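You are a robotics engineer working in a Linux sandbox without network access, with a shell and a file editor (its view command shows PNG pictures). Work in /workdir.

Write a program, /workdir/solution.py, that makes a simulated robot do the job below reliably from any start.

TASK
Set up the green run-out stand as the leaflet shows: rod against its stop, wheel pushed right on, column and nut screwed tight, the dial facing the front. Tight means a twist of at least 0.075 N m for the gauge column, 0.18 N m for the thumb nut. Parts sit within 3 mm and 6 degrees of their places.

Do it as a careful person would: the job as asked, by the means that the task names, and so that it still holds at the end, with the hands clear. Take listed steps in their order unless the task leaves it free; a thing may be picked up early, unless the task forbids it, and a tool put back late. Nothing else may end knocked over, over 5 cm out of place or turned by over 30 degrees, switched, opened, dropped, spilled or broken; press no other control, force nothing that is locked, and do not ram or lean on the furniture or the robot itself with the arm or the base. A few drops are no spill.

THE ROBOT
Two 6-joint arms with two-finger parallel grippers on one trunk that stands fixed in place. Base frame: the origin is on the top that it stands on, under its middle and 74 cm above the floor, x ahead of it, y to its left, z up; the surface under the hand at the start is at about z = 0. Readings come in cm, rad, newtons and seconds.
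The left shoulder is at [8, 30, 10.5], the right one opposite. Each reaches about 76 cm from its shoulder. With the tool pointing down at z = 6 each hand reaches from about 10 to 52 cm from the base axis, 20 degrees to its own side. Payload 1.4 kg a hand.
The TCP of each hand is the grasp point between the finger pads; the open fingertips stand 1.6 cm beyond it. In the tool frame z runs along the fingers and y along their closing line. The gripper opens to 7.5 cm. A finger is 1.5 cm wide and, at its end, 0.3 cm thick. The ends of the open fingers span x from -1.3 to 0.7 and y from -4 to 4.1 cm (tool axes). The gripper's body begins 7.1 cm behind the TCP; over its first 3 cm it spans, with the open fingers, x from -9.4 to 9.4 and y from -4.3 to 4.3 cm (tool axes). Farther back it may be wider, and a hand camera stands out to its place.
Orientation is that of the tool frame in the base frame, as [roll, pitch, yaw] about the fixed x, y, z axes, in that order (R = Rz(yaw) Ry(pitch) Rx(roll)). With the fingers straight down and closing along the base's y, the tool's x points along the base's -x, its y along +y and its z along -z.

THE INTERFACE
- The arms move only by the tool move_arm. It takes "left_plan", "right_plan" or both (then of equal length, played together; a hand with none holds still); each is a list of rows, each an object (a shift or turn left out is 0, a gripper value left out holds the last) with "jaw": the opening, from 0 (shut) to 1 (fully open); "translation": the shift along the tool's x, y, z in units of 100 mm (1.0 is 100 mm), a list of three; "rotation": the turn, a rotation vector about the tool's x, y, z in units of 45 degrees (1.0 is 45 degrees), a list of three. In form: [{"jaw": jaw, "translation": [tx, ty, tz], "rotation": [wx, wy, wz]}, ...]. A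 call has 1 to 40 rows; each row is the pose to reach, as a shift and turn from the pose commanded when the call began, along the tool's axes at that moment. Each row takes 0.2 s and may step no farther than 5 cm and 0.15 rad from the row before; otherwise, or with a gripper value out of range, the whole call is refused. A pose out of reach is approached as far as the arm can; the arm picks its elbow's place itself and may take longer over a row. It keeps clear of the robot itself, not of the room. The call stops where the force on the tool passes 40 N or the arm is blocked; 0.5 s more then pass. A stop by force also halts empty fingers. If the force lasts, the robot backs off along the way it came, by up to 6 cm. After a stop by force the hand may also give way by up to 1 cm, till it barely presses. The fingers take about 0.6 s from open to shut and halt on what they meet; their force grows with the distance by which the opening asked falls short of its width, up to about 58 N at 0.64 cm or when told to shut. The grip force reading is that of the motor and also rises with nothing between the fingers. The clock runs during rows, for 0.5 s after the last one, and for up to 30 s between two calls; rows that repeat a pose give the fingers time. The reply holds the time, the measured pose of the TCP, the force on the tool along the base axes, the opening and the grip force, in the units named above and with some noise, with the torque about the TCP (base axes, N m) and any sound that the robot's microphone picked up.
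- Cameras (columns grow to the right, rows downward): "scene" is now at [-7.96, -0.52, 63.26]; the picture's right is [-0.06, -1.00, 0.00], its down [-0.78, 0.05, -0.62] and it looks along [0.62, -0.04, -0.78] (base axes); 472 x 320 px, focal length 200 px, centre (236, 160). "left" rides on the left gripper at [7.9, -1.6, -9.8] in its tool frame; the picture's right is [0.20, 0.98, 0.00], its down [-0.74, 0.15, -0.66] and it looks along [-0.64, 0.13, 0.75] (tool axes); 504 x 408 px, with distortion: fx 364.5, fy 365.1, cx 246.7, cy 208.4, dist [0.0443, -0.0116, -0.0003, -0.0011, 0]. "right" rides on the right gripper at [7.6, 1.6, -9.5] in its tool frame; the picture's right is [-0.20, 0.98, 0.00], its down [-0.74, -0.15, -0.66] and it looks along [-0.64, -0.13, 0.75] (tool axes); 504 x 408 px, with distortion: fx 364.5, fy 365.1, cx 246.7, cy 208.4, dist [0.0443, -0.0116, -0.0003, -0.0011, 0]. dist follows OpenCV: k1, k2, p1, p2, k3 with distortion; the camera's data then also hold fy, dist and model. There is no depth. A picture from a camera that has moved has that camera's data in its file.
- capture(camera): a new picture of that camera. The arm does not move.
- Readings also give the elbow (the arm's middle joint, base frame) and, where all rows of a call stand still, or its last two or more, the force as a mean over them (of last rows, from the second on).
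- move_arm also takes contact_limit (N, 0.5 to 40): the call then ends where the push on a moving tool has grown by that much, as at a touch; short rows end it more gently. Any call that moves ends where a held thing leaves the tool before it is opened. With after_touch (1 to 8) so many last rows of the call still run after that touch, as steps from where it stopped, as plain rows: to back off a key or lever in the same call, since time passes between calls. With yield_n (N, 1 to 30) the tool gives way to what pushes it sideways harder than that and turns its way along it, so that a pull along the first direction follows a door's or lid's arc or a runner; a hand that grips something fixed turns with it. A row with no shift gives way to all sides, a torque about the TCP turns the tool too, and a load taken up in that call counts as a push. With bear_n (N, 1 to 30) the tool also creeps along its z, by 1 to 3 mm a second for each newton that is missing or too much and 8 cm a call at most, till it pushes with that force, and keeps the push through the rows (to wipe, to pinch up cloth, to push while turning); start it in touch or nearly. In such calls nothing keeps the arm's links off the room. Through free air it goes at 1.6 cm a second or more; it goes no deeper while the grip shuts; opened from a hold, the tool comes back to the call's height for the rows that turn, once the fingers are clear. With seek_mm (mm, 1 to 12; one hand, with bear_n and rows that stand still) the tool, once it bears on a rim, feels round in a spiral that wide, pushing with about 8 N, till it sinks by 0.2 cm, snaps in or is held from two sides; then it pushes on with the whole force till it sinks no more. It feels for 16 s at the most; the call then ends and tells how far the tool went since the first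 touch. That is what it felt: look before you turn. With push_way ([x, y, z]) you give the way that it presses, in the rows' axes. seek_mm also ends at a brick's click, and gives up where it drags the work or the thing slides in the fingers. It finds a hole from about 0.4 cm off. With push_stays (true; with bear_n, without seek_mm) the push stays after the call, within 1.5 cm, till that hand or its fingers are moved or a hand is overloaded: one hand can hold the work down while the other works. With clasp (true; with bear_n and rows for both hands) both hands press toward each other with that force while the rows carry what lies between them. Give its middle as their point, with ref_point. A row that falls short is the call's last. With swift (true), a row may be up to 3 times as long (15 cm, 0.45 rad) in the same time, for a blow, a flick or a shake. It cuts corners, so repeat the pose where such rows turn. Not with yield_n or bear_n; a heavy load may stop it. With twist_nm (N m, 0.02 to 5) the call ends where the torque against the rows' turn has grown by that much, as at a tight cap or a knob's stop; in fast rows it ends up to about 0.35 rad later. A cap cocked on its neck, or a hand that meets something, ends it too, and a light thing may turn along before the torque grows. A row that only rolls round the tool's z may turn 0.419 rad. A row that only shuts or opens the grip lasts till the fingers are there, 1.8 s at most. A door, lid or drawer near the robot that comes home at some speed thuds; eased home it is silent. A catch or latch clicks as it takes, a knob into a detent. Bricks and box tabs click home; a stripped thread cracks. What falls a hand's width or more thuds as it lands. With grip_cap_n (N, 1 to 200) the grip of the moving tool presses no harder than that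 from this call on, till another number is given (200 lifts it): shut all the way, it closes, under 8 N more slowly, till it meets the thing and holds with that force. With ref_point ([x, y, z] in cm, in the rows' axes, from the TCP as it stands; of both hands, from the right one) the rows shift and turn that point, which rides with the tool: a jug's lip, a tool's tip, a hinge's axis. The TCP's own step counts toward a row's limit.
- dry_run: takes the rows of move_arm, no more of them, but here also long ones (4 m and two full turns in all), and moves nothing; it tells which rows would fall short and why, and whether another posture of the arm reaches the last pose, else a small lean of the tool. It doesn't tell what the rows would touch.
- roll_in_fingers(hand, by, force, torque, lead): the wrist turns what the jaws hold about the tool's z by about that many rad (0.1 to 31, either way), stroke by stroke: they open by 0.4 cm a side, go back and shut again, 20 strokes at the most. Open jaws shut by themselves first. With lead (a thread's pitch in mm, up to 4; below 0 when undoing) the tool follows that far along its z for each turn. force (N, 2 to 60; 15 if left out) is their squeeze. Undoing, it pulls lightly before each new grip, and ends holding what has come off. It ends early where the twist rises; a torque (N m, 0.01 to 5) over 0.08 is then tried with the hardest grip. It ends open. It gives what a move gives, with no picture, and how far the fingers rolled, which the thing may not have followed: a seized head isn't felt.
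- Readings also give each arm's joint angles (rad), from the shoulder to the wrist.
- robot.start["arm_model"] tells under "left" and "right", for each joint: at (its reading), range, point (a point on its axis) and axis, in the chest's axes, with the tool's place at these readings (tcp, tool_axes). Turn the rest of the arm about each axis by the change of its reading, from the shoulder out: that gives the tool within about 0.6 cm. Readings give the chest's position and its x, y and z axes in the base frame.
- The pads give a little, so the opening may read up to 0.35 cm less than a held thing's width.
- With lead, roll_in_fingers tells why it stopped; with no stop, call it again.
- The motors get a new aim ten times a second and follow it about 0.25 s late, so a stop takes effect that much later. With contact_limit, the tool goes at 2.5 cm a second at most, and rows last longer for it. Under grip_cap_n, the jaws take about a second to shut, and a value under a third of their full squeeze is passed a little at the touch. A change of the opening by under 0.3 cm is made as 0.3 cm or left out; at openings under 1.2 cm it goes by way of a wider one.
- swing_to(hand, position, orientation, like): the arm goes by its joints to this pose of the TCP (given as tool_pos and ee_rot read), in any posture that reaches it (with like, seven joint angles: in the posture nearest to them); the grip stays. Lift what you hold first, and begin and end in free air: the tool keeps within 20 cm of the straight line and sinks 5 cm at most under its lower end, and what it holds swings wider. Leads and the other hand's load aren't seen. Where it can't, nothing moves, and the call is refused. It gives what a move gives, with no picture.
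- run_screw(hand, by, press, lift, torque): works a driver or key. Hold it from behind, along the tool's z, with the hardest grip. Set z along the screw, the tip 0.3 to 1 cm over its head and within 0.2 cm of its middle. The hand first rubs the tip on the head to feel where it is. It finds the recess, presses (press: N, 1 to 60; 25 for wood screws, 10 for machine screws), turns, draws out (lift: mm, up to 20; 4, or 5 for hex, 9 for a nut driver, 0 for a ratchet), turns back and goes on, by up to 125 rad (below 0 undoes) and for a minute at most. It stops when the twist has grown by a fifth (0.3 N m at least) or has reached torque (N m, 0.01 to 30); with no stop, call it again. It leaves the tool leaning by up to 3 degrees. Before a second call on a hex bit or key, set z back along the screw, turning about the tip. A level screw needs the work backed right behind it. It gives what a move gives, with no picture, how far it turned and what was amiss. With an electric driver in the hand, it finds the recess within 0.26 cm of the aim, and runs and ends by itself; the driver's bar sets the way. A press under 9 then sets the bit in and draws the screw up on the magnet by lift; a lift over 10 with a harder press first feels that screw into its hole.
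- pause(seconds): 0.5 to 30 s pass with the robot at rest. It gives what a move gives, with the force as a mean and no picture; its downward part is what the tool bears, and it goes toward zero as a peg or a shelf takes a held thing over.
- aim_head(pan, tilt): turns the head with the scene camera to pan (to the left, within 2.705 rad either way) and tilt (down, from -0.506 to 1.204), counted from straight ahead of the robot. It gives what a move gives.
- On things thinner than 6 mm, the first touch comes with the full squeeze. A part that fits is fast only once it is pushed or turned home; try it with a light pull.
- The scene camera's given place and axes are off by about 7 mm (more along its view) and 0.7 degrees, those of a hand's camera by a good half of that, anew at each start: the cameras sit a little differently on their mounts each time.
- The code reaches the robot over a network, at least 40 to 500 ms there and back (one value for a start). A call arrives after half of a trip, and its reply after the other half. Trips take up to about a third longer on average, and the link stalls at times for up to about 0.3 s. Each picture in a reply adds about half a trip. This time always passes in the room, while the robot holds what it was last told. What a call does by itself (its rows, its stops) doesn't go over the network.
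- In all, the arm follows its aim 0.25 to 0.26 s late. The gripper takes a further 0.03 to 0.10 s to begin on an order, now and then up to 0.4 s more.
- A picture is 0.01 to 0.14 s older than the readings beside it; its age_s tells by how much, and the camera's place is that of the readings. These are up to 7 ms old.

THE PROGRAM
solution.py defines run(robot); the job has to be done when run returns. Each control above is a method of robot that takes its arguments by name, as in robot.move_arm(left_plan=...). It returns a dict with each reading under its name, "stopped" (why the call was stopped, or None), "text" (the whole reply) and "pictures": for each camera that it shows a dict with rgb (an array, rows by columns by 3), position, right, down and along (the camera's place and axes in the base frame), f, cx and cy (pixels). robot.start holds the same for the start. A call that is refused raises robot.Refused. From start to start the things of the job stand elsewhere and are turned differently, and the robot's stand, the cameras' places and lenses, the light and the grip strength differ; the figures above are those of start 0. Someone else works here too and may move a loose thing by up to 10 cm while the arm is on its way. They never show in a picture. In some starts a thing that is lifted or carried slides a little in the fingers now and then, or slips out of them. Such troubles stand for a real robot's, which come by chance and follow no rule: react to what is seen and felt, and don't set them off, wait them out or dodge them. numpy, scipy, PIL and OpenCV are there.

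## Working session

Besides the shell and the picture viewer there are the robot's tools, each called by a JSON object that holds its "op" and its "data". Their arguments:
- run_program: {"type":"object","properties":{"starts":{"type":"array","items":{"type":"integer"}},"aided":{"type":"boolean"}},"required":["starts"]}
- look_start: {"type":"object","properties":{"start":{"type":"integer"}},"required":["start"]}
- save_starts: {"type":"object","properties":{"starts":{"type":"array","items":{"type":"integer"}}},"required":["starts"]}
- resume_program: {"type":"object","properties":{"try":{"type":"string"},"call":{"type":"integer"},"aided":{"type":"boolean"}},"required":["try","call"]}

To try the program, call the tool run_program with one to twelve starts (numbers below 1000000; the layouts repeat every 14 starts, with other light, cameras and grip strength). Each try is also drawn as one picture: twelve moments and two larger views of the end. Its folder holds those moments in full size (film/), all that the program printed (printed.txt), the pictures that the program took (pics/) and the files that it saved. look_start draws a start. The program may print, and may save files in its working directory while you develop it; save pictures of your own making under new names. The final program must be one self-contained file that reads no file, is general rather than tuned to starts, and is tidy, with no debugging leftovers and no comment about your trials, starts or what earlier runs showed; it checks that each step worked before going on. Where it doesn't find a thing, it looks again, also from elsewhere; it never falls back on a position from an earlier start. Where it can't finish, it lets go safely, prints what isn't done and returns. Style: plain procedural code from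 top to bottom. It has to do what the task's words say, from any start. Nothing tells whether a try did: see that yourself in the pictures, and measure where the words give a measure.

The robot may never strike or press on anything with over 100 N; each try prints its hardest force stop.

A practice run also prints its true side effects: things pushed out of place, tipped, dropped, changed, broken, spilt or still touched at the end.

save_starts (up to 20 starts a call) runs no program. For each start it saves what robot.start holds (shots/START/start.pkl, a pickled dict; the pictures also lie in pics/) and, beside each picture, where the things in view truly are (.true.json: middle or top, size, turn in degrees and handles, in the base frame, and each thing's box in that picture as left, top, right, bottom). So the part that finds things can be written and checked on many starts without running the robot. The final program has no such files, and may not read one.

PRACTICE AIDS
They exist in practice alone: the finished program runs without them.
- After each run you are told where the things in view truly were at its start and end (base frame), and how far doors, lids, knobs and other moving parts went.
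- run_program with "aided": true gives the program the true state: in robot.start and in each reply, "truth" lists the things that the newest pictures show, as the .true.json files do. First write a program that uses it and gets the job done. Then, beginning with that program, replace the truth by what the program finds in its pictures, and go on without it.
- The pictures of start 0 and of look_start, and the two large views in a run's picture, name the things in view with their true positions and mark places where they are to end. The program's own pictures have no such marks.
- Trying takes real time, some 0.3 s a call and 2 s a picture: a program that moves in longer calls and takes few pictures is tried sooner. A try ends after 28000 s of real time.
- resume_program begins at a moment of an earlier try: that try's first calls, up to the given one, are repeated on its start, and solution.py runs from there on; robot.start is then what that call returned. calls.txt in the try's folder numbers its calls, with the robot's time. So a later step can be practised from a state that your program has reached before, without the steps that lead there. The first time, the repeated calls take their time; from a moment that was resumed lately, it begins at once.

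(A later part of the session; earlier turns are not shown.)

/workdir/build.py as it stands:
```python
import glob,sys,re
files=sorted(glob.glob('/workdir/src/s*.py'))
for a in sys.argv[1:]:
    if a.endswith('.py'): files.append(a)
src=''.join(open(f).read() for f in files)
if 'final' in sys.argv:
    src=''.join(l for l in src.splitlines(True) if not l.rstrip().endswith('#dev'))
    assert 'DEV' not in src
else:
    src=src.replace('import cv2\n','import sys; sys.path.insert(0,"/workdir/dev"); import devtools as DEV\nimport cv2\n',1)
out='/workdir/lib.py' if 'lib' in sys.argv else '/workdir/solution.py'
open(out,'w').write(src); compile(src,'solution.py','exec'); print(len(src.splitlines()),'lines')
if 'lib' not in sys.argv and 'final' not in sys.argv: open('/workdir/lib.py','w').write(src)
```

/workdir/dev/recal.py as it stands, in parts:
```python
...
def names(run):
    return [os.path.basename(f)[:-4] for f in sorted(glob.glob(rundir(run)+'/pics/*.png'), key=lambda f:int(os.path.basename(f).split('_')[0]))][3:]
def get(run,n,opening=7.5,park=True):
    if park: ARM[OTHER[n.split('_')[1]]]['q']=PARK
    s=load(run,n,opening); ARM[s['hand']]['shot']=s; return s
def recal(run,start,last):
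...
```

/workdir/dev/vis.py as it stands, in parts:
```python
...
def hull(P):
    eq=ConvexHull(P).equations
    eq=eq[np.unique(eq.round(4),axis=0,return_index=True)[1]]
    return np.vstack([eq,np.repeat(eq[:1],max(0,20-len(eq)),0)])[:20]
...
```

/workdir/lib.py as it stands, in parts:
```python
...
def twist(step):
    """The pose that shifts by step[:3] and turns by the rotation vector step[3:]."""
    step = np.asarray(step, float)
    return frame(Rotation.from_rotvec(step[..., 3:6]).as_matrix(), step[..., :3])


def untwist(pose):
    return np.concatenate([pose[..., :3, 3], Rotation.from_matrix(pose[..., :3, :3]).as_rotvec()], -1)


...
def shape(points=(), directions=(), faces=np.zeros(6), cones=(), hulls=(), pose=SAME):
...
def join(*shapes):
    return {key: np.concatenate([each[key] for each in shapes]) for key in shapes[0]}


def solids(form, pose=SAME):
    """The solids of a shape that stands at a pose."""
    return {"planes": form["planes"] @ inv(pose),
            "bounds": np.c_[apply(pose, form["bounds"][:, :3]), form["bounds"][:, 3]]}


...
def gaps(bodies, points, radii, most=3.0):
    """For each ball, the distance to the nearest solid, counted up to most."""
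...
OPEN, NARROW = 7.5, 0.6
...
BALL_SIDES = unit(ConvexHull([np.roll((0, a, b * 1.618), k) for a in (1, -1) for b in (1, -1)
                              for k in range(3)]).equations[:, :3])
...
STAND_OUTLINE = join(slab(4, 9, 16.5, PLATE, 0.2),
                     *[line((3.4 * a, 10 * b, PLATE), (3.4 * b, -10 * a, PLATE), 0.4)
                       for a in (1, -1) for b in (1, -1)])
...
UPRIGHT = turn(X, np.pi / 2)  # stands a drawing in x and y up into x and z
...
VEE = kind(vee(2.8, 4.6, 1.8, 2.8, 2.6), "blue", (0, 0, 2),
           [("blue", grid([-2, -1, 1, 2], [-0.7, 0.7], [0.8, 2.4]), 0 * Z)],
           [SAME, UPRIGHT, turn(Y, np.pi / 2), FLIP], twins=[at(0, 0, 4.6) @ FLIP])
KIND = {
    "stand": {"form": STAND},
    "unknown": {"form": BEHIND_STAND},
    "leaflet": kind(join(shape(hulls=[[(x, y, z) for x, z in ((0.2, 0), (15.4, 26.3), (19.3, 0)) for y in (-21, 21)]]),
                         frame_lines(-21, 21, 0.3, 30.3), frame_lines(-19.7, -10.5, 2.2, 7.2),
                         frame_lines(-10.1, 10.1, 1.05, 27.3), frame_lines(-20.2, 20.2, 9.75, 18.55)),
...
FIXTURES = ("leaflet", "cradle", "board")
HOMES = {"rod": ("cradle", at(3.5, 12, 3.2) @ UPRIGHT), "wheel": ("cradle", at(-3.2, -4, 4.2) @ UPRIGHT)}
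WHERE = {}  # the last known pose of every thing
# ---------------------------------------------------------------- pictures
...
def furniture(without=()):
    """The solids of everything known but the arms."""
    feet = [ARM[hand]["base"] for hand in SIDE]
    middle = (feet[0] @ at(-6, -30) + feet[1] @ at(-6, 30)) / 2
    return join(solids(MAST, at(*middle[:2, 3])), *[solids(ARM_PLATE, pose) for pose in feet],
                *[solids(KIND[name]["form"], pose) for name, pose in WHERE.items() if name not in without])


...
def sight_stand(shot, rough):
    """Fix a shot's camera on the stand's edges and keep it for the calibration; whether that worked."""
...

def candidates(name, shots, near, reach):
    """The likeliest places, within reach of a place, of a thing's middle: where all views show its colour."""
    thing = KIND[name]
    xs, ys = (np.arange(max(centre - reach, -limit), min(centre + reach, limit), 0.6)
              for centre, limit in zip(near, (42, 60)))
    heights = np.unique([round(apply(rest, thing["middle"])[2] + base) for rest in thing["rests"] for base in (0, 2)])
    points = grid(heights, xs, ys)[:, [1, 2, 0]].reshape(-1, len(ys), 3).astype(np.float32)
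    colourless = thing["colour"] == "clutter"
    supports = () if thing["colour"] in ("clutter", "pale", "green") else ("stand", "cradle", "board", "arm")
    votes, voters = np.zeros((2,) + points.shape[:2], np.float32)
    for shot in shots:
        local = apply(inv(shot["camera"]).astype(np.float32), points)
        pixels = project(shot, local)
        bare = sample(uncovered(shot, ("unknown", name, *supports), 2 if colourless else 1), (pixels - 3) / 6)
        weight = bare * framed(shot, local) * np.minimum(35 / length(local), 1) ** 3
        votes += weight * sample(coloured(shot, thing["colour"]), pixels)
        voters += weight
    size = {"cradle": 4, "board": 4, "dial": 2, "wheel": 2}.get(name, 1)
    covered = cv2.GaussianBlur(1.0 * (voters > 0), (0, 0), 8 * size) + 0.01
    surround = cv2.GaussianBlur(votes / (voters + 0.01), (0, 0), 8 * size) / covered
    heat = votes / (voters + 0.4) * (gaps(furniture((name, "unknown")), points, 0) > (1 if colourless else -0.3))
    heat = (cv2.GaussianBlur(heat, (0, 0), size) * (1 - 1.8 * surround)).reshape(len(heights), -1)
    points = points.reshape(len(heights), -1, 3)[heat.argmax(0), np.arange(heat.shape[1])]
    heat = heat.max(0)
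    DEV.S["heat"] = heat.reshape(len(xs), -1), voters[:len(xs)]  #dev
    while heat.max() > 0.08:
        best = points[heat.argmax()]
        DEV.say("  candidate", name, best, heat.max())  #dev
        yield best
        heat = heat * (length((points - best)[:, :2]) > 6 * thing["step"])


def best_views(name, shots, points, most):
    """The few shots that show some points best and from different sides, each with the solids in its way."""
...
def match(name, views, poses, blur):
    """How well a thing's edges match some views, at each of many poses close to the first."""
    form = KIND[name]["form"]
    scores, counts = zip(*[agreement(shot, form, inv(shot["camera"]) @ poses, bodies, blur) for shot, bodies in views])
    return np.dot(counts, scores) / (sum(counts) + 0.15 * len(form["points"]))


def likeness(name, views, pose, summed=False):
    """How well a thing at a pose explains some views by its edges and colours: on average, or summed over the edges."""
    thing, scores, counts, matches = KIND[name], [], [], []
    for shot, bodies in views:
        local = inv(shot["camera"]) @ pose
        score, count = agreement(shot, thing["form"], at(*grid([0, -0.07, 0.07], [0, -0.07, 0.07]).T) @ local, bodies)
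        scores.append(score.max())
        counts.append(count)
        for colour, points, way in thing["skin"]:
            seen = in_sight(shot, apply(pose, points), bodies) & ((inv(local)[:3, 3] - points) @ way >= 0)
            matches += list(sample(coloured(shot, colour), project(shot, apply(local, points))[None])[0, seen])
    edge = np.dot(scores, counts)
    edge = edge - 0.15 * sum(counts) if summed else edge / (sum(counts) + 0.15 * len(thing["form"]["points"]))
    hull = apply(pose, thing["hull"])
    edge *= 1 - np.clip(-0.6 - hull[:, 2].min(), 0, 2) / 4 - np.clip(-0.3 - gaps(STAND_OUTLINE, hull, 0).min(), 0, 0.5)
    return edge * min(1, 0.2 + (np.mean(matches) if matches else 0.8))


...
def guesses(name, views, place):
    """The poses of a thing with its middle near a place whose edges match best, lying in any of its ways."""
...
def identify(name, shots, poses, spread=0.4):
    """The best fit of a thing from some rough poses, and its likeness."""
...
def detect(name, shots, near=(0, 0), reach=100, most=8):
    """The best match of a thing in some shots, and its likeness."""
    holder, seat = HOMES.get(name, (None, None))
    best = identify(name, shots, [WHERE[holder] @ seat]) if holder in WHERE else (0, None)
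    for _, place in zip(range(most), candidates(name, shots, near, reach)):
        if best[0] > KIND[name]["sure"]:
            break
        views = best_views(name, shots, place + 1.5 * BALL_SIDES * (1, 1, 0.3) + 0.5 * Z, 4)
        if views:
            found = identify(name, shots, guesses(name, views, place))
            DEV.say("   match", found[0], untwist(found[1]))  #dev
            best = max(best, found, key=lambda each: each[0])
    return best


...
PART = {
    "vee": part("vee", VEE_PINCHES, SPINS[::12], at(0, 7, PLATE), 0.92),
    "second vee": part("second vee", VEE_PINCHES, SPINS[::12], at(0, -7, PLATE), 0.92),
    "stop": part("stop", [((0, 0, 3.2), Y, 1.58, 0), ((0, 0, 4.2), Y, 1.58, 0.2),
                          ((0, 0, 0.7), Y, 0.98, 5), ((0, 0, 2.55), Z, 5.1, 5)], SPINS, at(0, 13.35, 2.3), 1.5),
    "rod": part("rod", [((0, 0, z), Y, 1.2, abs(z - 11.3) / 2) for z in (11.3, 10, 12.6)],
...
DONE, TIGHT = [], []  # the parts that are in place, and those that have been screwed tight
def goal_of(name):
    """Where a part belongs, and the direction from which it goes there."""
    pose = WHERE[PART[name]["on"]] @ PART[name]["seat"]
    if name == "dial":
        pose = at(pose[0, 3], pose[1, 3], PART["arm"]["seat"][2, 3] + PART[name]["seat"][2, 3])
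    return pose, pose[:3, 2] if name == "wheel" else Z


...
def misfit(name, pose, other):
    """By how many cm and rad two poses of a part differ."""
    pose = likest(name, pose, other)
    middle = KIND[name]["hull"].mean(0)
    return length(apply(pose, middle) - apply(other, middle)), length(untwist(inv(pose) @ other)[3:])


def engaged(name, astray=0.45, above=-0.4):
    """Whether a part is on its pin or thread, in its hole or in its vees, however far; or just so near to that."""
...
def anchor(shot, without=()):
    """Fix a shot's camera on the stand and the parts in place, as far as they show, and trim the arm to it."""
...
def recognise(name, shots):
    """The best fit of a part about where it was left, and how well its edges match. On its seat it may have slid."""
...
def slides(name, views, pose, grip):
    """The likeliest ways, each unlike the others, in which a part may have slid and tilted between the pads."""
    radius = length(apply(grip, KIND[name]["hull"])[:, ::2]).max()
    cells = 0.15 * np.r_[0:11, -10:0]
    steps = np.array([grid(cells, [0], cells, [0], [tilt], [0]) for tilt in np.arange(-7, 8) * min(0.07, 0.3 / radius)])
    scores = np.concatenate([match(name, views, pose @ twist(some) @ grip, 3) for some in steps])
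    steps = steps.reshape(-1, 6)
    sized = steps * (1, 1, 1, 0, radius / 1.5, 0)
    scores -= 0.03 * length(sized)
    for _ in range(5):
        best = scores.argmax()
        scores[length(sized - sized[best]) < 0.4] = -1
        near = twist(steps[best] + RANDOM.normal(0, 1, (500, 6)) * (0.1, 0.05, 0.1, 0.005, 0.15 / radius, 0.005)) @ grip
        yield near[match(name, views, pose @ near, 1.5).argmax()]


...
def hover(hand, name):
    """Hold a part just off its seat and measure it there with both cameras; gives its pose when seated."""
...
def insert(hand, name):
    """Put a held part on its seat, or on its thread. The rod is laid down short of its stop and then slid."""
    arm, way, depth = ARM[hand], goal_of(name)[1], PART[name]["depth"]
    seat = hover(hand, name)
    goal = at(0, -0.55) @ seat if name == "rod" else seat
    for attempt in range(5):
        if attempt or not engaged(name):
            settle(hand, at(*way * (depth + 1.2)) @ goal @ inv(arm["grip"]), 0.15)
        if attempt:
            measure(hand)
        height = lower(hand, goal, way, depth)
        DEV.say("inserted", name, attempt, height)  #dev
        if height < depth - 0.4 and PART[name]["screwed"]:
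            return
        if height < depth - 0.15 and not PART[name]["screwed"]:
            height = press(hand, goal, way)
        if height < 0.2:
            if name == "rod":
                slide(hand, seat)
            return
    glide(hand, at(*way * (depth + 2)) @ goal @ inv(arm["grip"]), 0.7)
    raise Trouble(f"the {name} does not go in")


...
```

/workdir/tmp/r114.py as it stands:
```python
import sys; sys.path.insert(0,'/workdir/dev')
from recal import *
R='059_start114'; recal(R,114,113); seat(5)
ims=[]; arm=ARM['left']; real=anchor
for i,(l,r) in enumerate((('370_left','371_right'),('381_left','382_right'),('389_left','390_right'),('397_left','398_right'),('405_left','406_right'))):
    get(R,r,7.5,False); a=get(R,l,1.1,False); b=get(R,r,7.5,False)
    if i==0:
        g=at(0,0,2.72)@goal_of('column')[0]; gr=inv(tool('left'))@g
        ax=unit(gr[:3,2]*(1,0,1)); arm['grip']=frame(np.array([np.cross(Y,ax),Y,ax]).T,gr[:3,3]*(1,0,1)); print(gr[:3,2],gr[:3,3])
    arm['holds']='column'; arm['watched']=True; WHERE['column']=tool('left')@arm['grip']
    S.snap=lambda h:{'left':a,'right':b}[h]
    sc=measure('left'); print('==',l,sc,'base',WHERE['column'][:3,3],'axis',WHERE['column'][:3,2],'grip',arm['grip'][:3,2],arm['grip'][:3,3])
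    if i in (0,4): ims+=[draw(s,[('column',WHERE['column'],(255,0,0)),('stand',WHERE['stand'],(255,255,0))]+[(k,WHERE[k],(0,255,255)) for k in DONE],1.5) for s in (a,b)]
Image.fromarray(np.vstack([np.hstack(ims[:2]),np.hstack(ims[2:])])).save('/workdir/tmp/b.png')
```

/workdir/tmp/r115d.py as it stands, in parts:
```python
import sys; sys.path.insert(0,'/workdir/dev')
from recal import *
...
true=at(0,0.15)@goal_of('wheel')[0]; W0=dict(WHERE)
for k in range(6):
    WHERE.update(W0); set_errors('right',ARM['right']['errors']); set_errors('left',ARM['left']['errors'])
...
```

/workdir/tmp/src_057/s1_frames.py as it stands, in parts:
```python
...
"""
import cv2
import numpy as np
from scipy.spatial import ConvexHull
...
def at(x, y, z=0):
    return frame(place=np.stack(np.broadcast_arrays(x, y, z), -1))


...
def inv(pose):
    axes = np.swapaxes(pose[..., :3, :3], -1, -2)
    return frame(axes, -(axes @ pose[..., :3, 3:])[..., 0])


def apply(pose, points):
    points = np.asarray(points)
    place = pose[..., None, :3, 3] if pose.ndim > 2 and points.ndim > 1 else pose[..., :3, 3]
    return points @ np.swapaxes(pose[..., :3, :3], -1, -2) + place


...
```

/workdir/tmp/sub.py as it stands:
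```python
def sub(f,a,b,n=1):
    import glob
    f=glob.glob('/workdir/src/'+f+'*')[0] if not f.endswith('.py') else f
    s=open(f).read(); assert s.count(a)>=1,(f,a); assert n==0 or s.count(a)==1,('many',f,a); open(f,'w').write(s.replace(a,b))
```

```bash
cd /workdir && export OMP_NUM_THREADS=1 OPENBLAS_NUM_THREADS=1; cat > tmp/fix2.py <<'EOF'
import sys; sys.path.insert(0,'/workdir/tmp')
from sub import sub
# poses inside seated parts are unlikely
sub('s7', '''    hull = apply(pose, thing["hull"])
    edge *= 1 - np.clip(-0.6 - hull[:, 2].min(), 0, 2) / 4 - np.clip(-0.3 - gaps(STAND_OUTLINE, hull, 0).min(), 0, 0.5)
''', '''    hull, blocks = apply(pose, thing["hull"]), [other for other in DONE if KIND[other] is VEE and other != name]
    inside = -gaps(join(STAND_OUTLINE, *[solids(VEE["form"], WHERE[other]) for other in blocks]), hull, 0).min()
    edge *= 1 - np.clip(-0.6 - hull[:, 2].min(), 0, 2) / 4 - np.clip(inside - 0.3, 0, 0.5)
''')
# the seat as a home
sub('s3', '''HOMES = {"rod": ("cradle", at(3.5, 12, 3.2) @ UPRIGHT), "wheel": ("cradle", at(-3.2, -4, 4.2) @ UPRIGHT)}
''', '''# Where a part is looked for first: a holder, and poses on that.
HOMES = {"rod": ("cradle", [at(3.5, 12, 3.2) @ UPRIGHT]), "wheel": ("cradle", [at(-3.2, -4, 4.2) @ UPRIGHT])}
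''')
sub('s7', '''    holder, seat = HOMES.get(name, (None, None))
    best = identify(name, shots, [WHERE[holder] @ seat]) if holder in WHERE else (0, None)
    for _, place in zip(range(most), candidates(name, shots, near, reach)):
''', '''    holder, seats = HOMES.get(name, (None, None))
    best = identify(name, shots, WHERE[holder] @ seats) if holder in WHERE else (0, None)
    places = islice(candidates(name, shots, near, reach), most)
    if name == "column" and name in HOMES:
        places = (place for some in (places, islice(candidates(name, shots, near, reach, True), most)) for place in some)
    for place in places:
''')
sub('s1', '''import cv2
''', '''from itertools import islice

import cv2
''')
sub('s7', '''def candidates(name, shots, near, reach):
    """The likeliest places, within reach of a place, of a thing's middle: where all views show its colour."""
''', '''def candidates(name, shots, near, reach, on_plate=False):
    """The likeliest places, within reach of a place, of a thing's middle: where all views show its colour.

    A thing without a colour of its own is looked for either on the bare table or on the stand's plate.
    """
''')
sub('s7', '''    votes, voters = np.zeros((2,) + points.shape[:2], np.float32)
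''', '''    supports += ("stand",) * on_plate
    votes, voters = np.zeros((2,) + points.shape[:2], np.float32)
''')
sub('s7', '''    heat = votes / (voters + 0.4) * (gaps(furniture((name, "unknown")), points, 0) > (1 if colourless else -0.3))
''', '''    heat = votes / (voters + 0.4) * (gaps(furniture((name, "unknown")), points, 0) > (1 if colourless else -0.3))
    if on_plate:
        heat *= gaps(STAND_OUTLINE, points * (1, 1, 0) + Z, 0) < 1
''')
sub('s8b', '''    seat = hover(hand, name)
    goal = at(0, -0.55) @ seat if name == "rod" else seat
''', '''    HOMES[name] = PART[name]["on"], PART[name]["seat"] @ at(0, 0, [0, 0.4, 0.8])
    seat = hover(hand, name)
    goal = at(0, -0.55) @ seat if name == "rod" else seat
''')
# a long slide
sub('s8b', '''    """The likeliest ways, each unlike the others, in which a part may have slid and tilted between the pads."""
''', '''    """The likeliest ways, each unlike the others, in which a part may have sunk, slid or tilted between the pads."""
    sunk = at(0, 0, -np.arange(1.5, 4, 0.1)) @ pose @ grip
    yield inv(pose) @ sunk[match(name, views, sunk, 1.5).argmax()]
''')
EOF
python tmp/fix2.py; sed -n 1,40p src/s1_frames.py | grep -n "def at" -A6; grep -n "^def chain\|^def gaps" -A12 src/*.py | head -50; grep -n "^def join" -A14 src/s2*.py; grep -n "^def solids" -A6 src/s2*.py; python build.py lib; python tmp/r114.py | grep "==" | cut -c1-200
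```

```text
38:def at(x, y, z=0):
39-    return frame(place=np.stack(np.broadcast_arrays(x, y, z), -1))
40-
src/s1_frames.py:104:def chain(hand, q):
src/s1_frames.py-105-    """The frames of the links and of the tool, seen from the arm's foot."""
src/s1_frames.py-106-    side = SIDE[hand]
src/s1_frames.py-107-    links = [at(0, 0, 10.5) @ turn(Z, -side * q[..., 0])]
src/s1_frames.py-108-    for offset, axis, angle in (((2, 0, 0), Y, q[..., 1]), ((0, 0, UPPER_ARM), Y, q[..., 2]),
src/s1_frames.py-109-                                (FOREARM, Y, q[..., 3]), ((0, 0, WRIST), X, side * (np.pi / 2 - q[..., 4])),
src/s1_frames.py-110-                                ((0, 0, 0), Z, -side * q[..., 5])):
src/s1_frames.py-111-        links.append(links[-1] @ at(*offset) @ turn(axis, angle))
src/s1_frames.py-112-    return links + [links[-1] @ at(*TOOL)]
src/s1_frames.py-113-
src/s1_frames.py-114-
src/s1_frames.py-115-def solve(hand, pose):
src/s1_frames.py-116-    """The joint angles for a tool pose seen from the arm's foot; a straight elbow if it is too far."""
--
src/s2_shapes.py:113:def gaps(bodies, points, radii, most=3.0):
src/s2_shapes.py-114-    """For each ball, the distance to the nearest solid, counted up to most."""
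src/s2_shapes.py-115-    flat, sizes = points.reshape(-1, 3), np.broadcast_to(radii, points.shape[:-1]).ravel()
src/s2_shapes.py-116-    result, squares = np.full(len(flat), most), (flat ** 2).sum(1)
src/s2_shapes.py-117-    low, high = flat.min(0) - sizes.max() - most, flat.max(0) + sizes.max() + most
src/s2_shapes.py-118-    for planes, (*centre, radius) in zip(bodies["planes"], bodies["bounds"]):
src/s2_shapes.py-119-        if length(np.clip(centre, low, high) - centre) < radius:
src/s2_shapes.py-120-            near = np.nonzero(squares - 2 * flat @ centre + np.dot(centre, centre) < (sizes + radius + most) ** 2)[0]
src/s2_shapes.py-121-            distance = (planes[:, :3] @ flat[near].T + planes[:, 3:]).max(0) - sizes[near]
src/s2_shapes.py-122-            result[near] = np.minimum(result[near], distance)
src/s2_shapes.py-123-    return result.reshape(points.shape[:-1])
src/s2_shapes.py-124-
src/s2_shapes.py-125-
20:def join(*shapes):
21-    return {key: np.concatenate([each[key] for each in shapes]) for key in shapes[0]}
22-
23-
24-def solids(form, pose=SAME):
25-    """The solids of a shape that stands at a pose."""
26-    return {"planes": form["planes"] @ inv(pose),
27-            "bounds": np.c_[apply(pose, form["bounds"][:, :3]), form["bounds"][:, 3]]}
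28-
29-
30-def line(start, end, step=0.3, faces=np.zeros(6)):
31-    """A straight edge. Given the normals of its two faces, it counts only as an outline."""
32-    way = np.subtract(end, start)
33-    count = max(1, int(round(length(way), 1) / step + 0.01))
34-    return shape(start + np.outer((np.arange(count) + 0.5) / count, way), np.tile(unit(way), (count, 1)), faces)
24:def solids(form, pose=SAME):
25-    """The solids of a shape that stands at a pose."""
26-    return {"planes": form["planes"] @ inv(pose),
27-            "bounds": np.c_[apply(pose, form["bounds"][:, :3]), form["bounds"][:, 3]]}
28-
29-
30-def line(start, end, step=0.3, faces=np.zeros(6)):
2223 lines
== 370_left 0.5264761156325726 base [ 7.02  -0.005  2.622] axis [-0.009 -0.     1.   ] grip [-0.185 -0.003 -0.983] [1.391 0.022 9.288]
== 381_left 0.529641304601095 base [ 7.    -0.012  2.636] axis [-0.003 -0.001  1.   ] grip [-0.226 -0.017 -0.974] [1.696 0.129 9.198]
== 389_left 0.547438098513275 base [ 7.005 -0.006  2.643] axis [-0.004 -0.003  1.   ] grip [-0.229 -0.025 -0.973] [1.725 0.186 9.174]
== 397_left 0.5604451596494415 base [ 7.011 -0.024  2.639] axis [-0.005  0.001  1.   ] grip [-0.232 -0.034 -0.972] [1.751 0.272 9.146]
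== 405_left 0.5536411322799383 base [ 7.017 -0.004  2.635] axis [-0.005 -0.003  1.   ] grip [-0.239 -0.04  -0.97 ] [1.834 0.319 9.111]
```

```bash
cd /workdir && export OMP_NUM_THREADS=1 OPENBLAS_NUM_THREADS=1; cat > tmp/r114b.py <<'EOF'
import sys; sys.path.insert(0,'/workdir/dev')
from recal import *
import time
R='059_start114'; recal(R,114,113); seat(5)
HOMES['column']=('stand',PART['column']['seat']@at(0,0,[0,0.4,0.8]))
N=names(R); idx=N.index('417_left')
for sel,near,reach in ((N[idx:idx+2],(6.5,10),14),(N[idx:idx+8],(6.5,10),25),(N[idx+8:idx+30],(6.5,10),100)):
    WHERE['column']=at(6.5,10); DEV.S['log']=open('/dev/null','w')
    sh=[anchor(get(R,n),('column',)) for n in sel]; DEV.S['log']=None; t=time.time()
    sc,p=detect('column',sh,near,reach); print('==',sel[0],len(sel),sc,untwist(p),time.time()-t)
EOF
python tmp/r114b.py | cut -c1-200
```

```text
Traceback (most recent call last):
  File "/workdir/tmp/r114b.py", line 10, in <module>
    sc,p=detect('column',sh,near,reach); print('==',sel[0],len(sel),sc,untwist(p),time.time()-t)
         ~~~~~~^^^^^^^^^^^^^^^^^^^^^^^^
  File "/workdir/lib.py", line 1283, in detect
    best = identify(name, shots, WHERE[holder] @ seats) if holder in WHERE else (0, None)
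           ~~~~~~~~^^^^^^^^^^^^^^^^^^^^^^^^^^^^^^^^^^^^
  File "/workdir/lib.py", line 1272, in identify
    pose = max(poses, key=lambda pose: likeness(name, views, pose))
  File "/workdir/lib.py", line 1272, in <lambda>
    pose = max(poses, key=lambda pose: likeness(name, views, pose))
                                       ~~~~~~~~^^^^^^^^^^^^^^^^^^^
  File "/workdir/lib.py", line 1211, in likeness
    inside = -gaps(join(STAND_OUTLINE, *[solids(VEE["form"], WHERE[other]) for other in blocks]), hull, 0).min()
                   ~~~~^^^^^^^^^^^^^^^^^^^^^^^^^^^^^^^^^^^^^^^^^^^^^^^^^^^^^^^^^^^^^^^^^^^^^^^^^
  File "/workdir/lib.py", line 200, in join
    return {key: np.concatenate([each[key] for each in shapes]) for key in shapes[0]}
                                 ~~~~^^^^^
KeyError: 'points'
```

```bash
cd /workdir && export OMP_NUM_THREADS=1 OPENBLAS_NUM_THREADS=1; cat > tmp/fix3.py <<'EOF'
import sys; sys.path.insert(0,'/workdir/tmp')
from sub import sub
sub('s7', '''    hull, blocks = apply(pose, thing["hull"]), [other for other in DONE if KIND[other] is VEE and other != name]
    inside = -gaps(join(STAND_OUTLINE, *[solids(VEE["form"], WHERE[other]) for other in blocks]), hull, 0).min()
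''', '''    blocks = [solids(VEE["form"], WHERE[other]) for other in DONE if KIND[other] is VEE and other != name]
    hull = apply(pose, thing["hull"])
    inside = -gaps(join(solids(STAND_OUTLINE), *blocks), hull, 0).min()
''')
sub('s8b', '''    HOMES[name] = PART[name]["on"], PART[name]["seat"] @ at(0, 0, [0, 0.4, 0.8])
''', '''    HOMES[name] = "stand", at(*np.outer([0, 0.4, 0.8], way).T) @ goal_of(name)[0]
''')
sub('s7', '''    places = islice(candidates(name, shots, near, reach), most)
    if name == "column" and name in HOMES:
        places = (place for some in (places, islice(candidates(name, shots, near, reach, True), most)) for place in some)
    for place in places:
        if best[0] > KIND[name]["sure"]:
            break
        views = best_views(name, shots, place + 1.5 * BALL_SIDES * (1, 1, 0.3) + 0.5 * Z, 4)
        if views:
            found = identify(name, shots, guesses(name, views, place))
            DEV.say("   match", found[0], untwist(found[1]))  #dev
            best = max(best, found, key=lambda each: each[0])
''', '''    for on_plate in (False, True) if name == "column" and "wheel" in DONE else (False,):
        for _, place in zip(range(most), candidates(name, shots, near, reach, on_plate)):
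            if best[0] > KIND[name]["sure"]:
                return best
            views = best_views(name, shots, place + 1.5 * BALL_SIDES * (1, 1, 0.3) + 0.5 * Z, 4)
            if views:
                found = identify(name, shots, guesses(name, views, place))
                DEV.say("   match", found[0], untwist(found[1]))  #dev
                best = max(best, found, key=lambda each: each[0])
''')
sub('s1', '''from itertools import islice

''', '')
sub('s7', "def candidates(name, shots, near, reach, on_plate=False):", "def candidates(name, shots, near, reach, on_plate):")
EOF
python tmp/fix3.py;  python build.py lib; python tmp/r114b.py | cut -c1-200
```

```text
2220 lines
[0 0s cpu1]   candidate column [18.3  3.8  1. ] 0.458
[0 0s cpu1]    match 0.286 [18.949  7.298  1.44   1.673  0.29   0.257]
[0 0s cpu1]   candidate column [18.3 -4.   1. ] 0.323
[0 0s cpu2]    match 0.428 [17.28  -4.252  1.582  1.69   0.163  0.143]
[0 0s cpu2]   candidate column [17.1 -1.6  2. ] 0.288
== 417_left 2 0.4280790713335901 [17.28  -4.252  1.582  1.69   0.163  0.143] 0.5668399333953857
[0 0s cpu2]   candidate column [18.7  3.6  1. ] 0.35
[0 0s cpu4]    match 0.251 [18.983  6.9    1.333  1.676  0.293  0.283]
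[0 0s cpu4]   candidate column [-5.3 31.8  2. ] 0.233
[0 0s cpu4]    match 0.02 [-5.46  32.838  1.494  1.608 -0.615 -0.538]
[0 0s cpu4]   candidate column [16.3  3.6  2. ] 0.22
[0 0s cpu5]    match 0.145 [14.844  3.957  1.36   1.681 -0.032 -0.032]
[0 0s cpu5]   candidate column [16.9 -1.8  2. ] 0.198
[0 0s cpu6]    match 0.275 [15.78  -1.249  1.312  1.663  0.131  0.13 ]
[0 0s cpu6]   candidate column [13.3  4.2  4. ] 0.198
[0 0s cpu6]    match 0.273 [13.647  3.976  3.433  1.646 -0.031 -0.031]
[0 0s cpu6]   candidate column [15.1  0.6  4. ] 0.187
[0 0s cpu6]    match 0.17 [14.666  1.5    1.728  1.688  0.075  0.044]
[0 0s cpu6]   candidate column [17.5 -4.2  1. ] 0.164
[0 0s cpu7]    match 0.436 [17.373 -4.22   1.643  1.696  0.124  0.122]
[0 0s cpu7]   candidate column [ 3.1 34.8  3. ] 0.152
== 417_left 8 0.4362830796117604 [17.373 -4.22   1.643  1.696  0.124  0.122] 4.6354663372039795
[0 0s cpu9]   candidate column [ -3.  -26.4   1. ] 0.692
[0 0s cpu12]    match 0.364 [ -2.728 -26.622  -0.564   0.01   -0.016   1.389]
[0 0s cpu12]   candidate column [  7.2 -42.6   3. ] 0.639
[0 0s cpu14]    match 0.253 [  5.971 -41.65   -0.06   -0.007  -0.003   0.821]
[0 0s cpu14]   candidate column [  3.6 -40.8   2. ] 0.57
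[0 0s cpu14]    match 0.197 [  6.703 -40.647   1.173   1.619  -0.343  -0.311]
[0 0s cpu14]   candidate column [  6.  -40.8   4. ] 0.532
[0 0s cpu16]    match 0.259 [  5.97  -41.653  -0.06    0.     -0.011  -1.835]
[0 0s cpu16]   candidate column [41.4 46.2  4. ] 0.501
[0 0s cpu18]    match 0.299 [44.069 46.808  0.467  0.003 -0.005 -0.84 ]
[0 0s cpu18]   candidate column [  3. -60.   4.] 0.478
[0 0s cpu18]    match 0.195 [  4.296 -61.199   1.601   1.222  -1.378  -1.211]
[0 0s cpu18]   candidate column [ 15.6 -27.    1. ] 0.461
[0 0s cpu20]    match 0.157 [ 12.494 -26.579   1.432   1.709   0.188   0.202]
[0 0s cpu20]   candidate column [ 13.2 -27.    3. ] 0.452
[0 0s cpu21]    match 0.17 [ 14.109 -27.06    1.565   1.478  -1.054  -0.863]
[0 0s cpu21]   candidate column [11.4 15.6  4. ] 0.674
[0 0s cpu23]    match 0.126 [12.593 16.377  1.75   1.683 -0.019 -0.011]
[0 0s cpu23]   candidate column [-4.2 15.   4. ] 0.629
[0 0s cpu26]    match 0.188 [-4.406 16.346  3.782  1.692  0.055  0.04 ]
[0 0s cpu26]   candidate column [ -4.8 -15.    4. ] 0.513
[0 0s cpu28]    match 0.114 [ -5.619 -14.82    1.682   1.407   1.126   0.999]
[0 0s cpu28]   candidate column [6.  4.2 4. ] 0.49
[0 0s cpu30]    match 0.594 [5.694 4.088 2.258 0.002 0.001 0.923]
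[0 0s cpu30]   candidate column [3.6 3.6 4. ] 0.418
== 433_left 22 0.5936800179765088 [5.694 4.088 2.258 0.002 0.001 0.923] 22.55816888809204
```

```bash
cd /workdir && export OMP_NUM_THREADS=1 OPENBLAS_NUM_THREADS=1; python - <<'EOF'
s=open('tmp/r114b.py').read()
s=s.replace("seat(5)\n","""
DEV.S['log']=open('/dev/null','w')
shots=[get(R,n,NARROW) for n in names(R) if 22<int(n.split('_')[0])<=113]
for s in shots: sight_stand(s,False)
for name in ("sleeve", "nut", "dial", "arm"): WHERE[name]=detect(name,shots)[1]
seat(5)
""").replace(",(N[idx+8:idx+30],(6.5,10),100)","").replace("N[idx:idx+8]","N[idx:idx+4]")
open('tmp/r114c.py','w').write(s)
s=open('tmp/r115d.py').read().split("for k in range(6)")[0]+'''
HOMES['wheel']=('stand',at(*np.outer([0,0.4,0.8],goal_of('wheel')[1]).T)@goal_of('wheel')[0])
for ns in (('430_right','432_right'),('434_right','436_right','439_right','441_right'),('445_right','447_right'),('449_right','451_right','453_right','455_right')):
    WHERE['wheel']=twist(np.array([2.539,-7.338,3.9,1.165,-1.187,-1.218]))
    sh=[anchor(get(R,n),('wheel',)) for n in ns]
    sc,p=recognise('wheel',sh[:2]); other,found=detect('wheel',sh,true[:2,3],14)
    WHERE['wheel']=found
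    print('phantom',round(sc,3),'| other',round(other,3),np.round(misfit('wheel',found,true),2),engaged('wheel',1.0,3.0),flush=True)
'''
open('tmp/r115e.py','w').write(s)
EOF
python tmp/r114c.py | cut -c1-200; python tmp/r115e.py 1
```

```text
[0 0s cpu20]   candidate column [18.3  3.8  1. ] 0.474
[0 0s cpu20]    match 0.286 [18.939  7.292  1.446  1.673  0.299  0.255]
[0 0s cpu20]   candidate column [13.5  3.8  4. ] 0.351
[0 0s cpu21]    match 0.224 [13.211  4.192  3.881  1.676  0.179  0.156]
[0 0s cpu21]   candidate column [15.9  3.8  3. ] 0.301
[0 0s cpu21]    match 0.172 [14.821  3.953  1.379  1.674 -0.032 -0.022]
[0 0s cpu21]   candidate column [17.1  2.   2. ] 0.093
[0 0s cpu21]    match 0.178 [14.915  3.964  1.34   1.68  -0.073 -0.033]
[0 0s cpu21]   candidate column [5.7 4.4 4. ] 0.49
[0 0s cpu21]    match 0.498 [5.687 4.087 2.247 0.003 0.007 0.896]
[0 0s cpu21]   candidate column [11.1 15.2  4. ] 0.388
== 417_left 2 0.4982810266790854 [5.687 4.087 2.247 0.003 0.007 0.896] 1.3950767517089844
[0 0s cpu22]   candidate column [18.7  3.6  1. ] 0.441
[0 0s cpu22]    match 0.244 [18.658  6.919  1.483  1.637  0.433  0.394]
[0 0s cpu22]   candidate column [13.9  3.6  4. ] 0.351
[0 0s cpu22]    match 0.259 [13.121  4.226  4.038  1.66   0.17   0.132]
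[0 0s cpu22]   candidate column [16.3  3.6  2. ] 0.292
[0 0s cpu23]    match 0.177 [15.065  3.955  1.283  1.69  -0.046 -0.056]
[0 0s cpu23]   candidate column [ 3.1 34.8  3. ] 0.147
[0 0s cpu23]    match 0.269 [ 2.844 34.506  1.86   1.665  0.236  0.187]
[0 0s cpu23]   candidate column [31.3 24.6  4. ] 0.131
[0 0s cpu23]    match 0.323 [32.903 22.742  1.466  1.395 -1.1   -0.956]
[0 0s cpu23]   candidate column [17.5  5.4  2. ] 0.109
[0 0s cpu23]    match 0.288 [18.902  7.318  1.494  1.679  0.276  0.271]
[0 0s cpu23]   candidate column [ 3.1 31.8  4. ] 0.095
[0 0s cpu23]    match 0.302 [ 2.842 33.226  1.837  1.671  0.245  0.204]
[0 0s cpu23]   candidate column [12.1  4.8  4. ] 0.091
[0 0s cpu24]    match 0.227 [13.403  4.012  3.741  0.055 -2.312 -2.068]
[0 0s cpu24]   candidate column [5.5 4.8 4. ] 0.492
[0 0s cpu24]    match 0.477 [5.686 4.086 2.249 0.005 0.006 1.305]
[0 0s cpu24]   candidate column [10.9 15.   4. ] 0.401
== 417_left 4 0.47681462314855205 [5.686 4.086 2.249 0.005 0.006 1.305] 2.4963197708129883
phantom 0.487 | other 0.494 [0.04 0.01] True
phantom 0.389 | other 0.676 [0.05 0.02] True
phantom 0.251 | other 0.568 [0.06 0.  ] True
phantom 0.203 | other 0.614 [0.04 0.02] True
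```

```bash
cd /workdir && export OMP_NUM_THREADS=1 OPENBLAS_NUM_THREADS=1; cat > tmp/r115f.py <<'EOF'
import sys; sys.path.insert(0,'/workdir/dev')
from recal import *
R='059_start115'; recal(R,115,117); DEV.S['log']=open('/dev/null','w')
shots=[get(R,n,NARROW) for n in names(R) if 22<int(n.split('_')[0])<=117]
for s in shots: sight_stand(s,False)
for name in ("vee", "second vee", "stop", "wheel", "rod", "sleeve", "nut", "dial", "arm", "column"):
    sc,p=detect(name,shots); print(name,round(sc,2),untwist(p)[:3]); WHERE[name]=p
W=dict(WHERE)
for name in PART:
    way=goal_of(name)[1]
    HOMES[name] = "stand", at(*np.outer([0, 0.4, 0.8], way).T) @ goal_of(name)[0]
    if name in ('column','sleeve','arm','nut','dial'):
        sh=[anchor(get(R,n),(name,)) for n in ('451_right','453_right','455_right','460_right')]
        print(name,'empty seat scores',round(identify(name,sh,WHERE['stand']@HOMES[name][1])[0],2))
    if name in ('vee','second vee','stop','rod','wheel','arm'): WHERE[name]=goal_of(name)[0]
    if name in ('vee','second vee','stop','rod','wheel'): DONE.append(name)
EOF
python tmp/r115f.py; python build.py final && cp solution.py tmp/final_v3.py && cp -r src tmp/src_060 && grep -n "DEV\|pickle\|#dev" solution.py; awk 'length > 120 {print FILENAME": "FNR": "length}' solution.py; diff tmp/final_v2.py solution.py
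```

```text
vee 0.75 [-16.503  15.394   0.029]
second vee 0.77 [-15.141  23.722  -0.005]
stop 0.74 [ 14.416 -30.92    1.   ]
wheel 0.75 [ 5.939 25.51   4.179]
rod 0.69 [ 7.263 42.849  3.18 ]
sleeve 0.87 [ 11.206 -38.418   0.062]
nut 0.82 [-10.292 -16.02   -0.055]
dial 0.6 [16.015 -3.927  1.818]
arm 0.87 [-17.177  -7.523  -0.039]
column 0.43 [ -6.531 -32.864   1.427]
column empty seat scores 0.06
sleeve empty seat scores 0.03
arm empty seat scores 0.01
nut empty seat scores 0.03
dial empty seat scores 0.15
2185 lines
458c458,459
< HOMES = {"rod": ("cradle", at(3.5, 12, 3.2) @ UPRIGHT), "wheel": ("cradle", at(-3.2, -4, 4.2) @ UPRIGHT)}
---
> # Where a part is looked for first: a holder, and poses on that.
> HOMES = {"rod": ("cradle", [at(3.5, 12, 3.2) @ UPRIGHT]), "wheel": ("cradle", [at(-3.2, -4, 4.2) @ UPRIGHT])}
1120,1121c1121,1125
< def candidates(name, shots, near, reach):
<     """The likeliest places, within reach of a place, of a thing's middle: where all views show its colour."""
---
> def candidates(name, shots, near, reach, on_plate):
>     """The likeliest places, within reach of a place, of a thing's middle: where all views show its colour.
> 
>     A thing without a colour of its own is looked for either on the bare table or on the stand's plate.
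>     """
1128a1133
>     supports += ("stand",) * on_plate
1140a1146,1147
>     if on_plate:
>         heat *= gaps(STAND_OUTLINE, points * (1, 1, 0) + Z, 0) < 1
1189a1197
>     blocks = [solids(VEE["form"], WHERE[other]) for other in DONE if KIND[other] is VEE and other != name]
1191c1199,1200
<     edge *= 1 - np.clip(-0.6 - hull[:, 2].min(), 0, 2) / 4 - np.clip(-0.3 - gaps(STAND_OUTLINE, hull, 0).min(), 0, 0.5)
---
>     inside = -gaps(join(solids(STAND_OUTLINE), *blocks), hull, 0).min()
>     edge *= 1 - np.clip(-0.6 - hull[:, 2].min(), 0, 2) / 4 - np.clip(inside - 0.3, 0, 0.5)
1261,1269c1270,1279
<     holder, seat = HOMES.get(name, (None, None))
<     best = identify(name, shots, [WHERE[holder] @ seat]) if holder in WHERE else (0, None)
<     for _, place in zip(range(most), candidates(name, shots, near, reach)):
<         if best[0] > KIND[name]["sure"]:
<             break
<         views = best_views(name, shots, place + 1.5 * BALL_SIDES * (1, 1, 0.3) + 0.5 * Z, 4)
<         if views:
<             found = identify(name, shots, guesses(name, views, place))
<             best = max(best, found, key=lambda each: each[0])
---
>     holder, seats = HOMES.get(name, (None, None))
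>     best = identify(name, shots, WHERE[holder] @ seats) if holder in WHERE else (0, None)
>     for on_plate in (False, True) if name == "column" and "wheel" in DONE else (False,):
>         for _, place in zip(range(most), candidates(name, shots, near, reach, on_plate)):
>             if best[0] > KIND[name]["sure"]:
>                 return best
>             views = best_views(name, shots, place + 1.5 * BALL_SIDES * (1, 1, 0.3) + 0.5 * Z, 4)
>             if views:
>                 found = identify(name, shots, guesses(name, views, place))
>                 best = max(best, found, key=lambda each: each[0])
1702c1712,1714
<     """The likeliest ways, each unlike the others, in which a part may have slid and tilted between the pads."""
---
>     """The likeliest ways, each unlike the others, in which a part may have sunk, slid or tilted between the pads."""
>     sunk = at(0, 0, -np.arange(1.5, 4, 0.1)) @ pose @ grip
>     yield inv(pose) @ sunk[match(name, views, sunk, 1.5).argmax()]
1877a1890
>     HOMES[name] = "stand", at(*np.outer([0, 0.4, 0.8], way).T) @ goal_of(name)[0]
```

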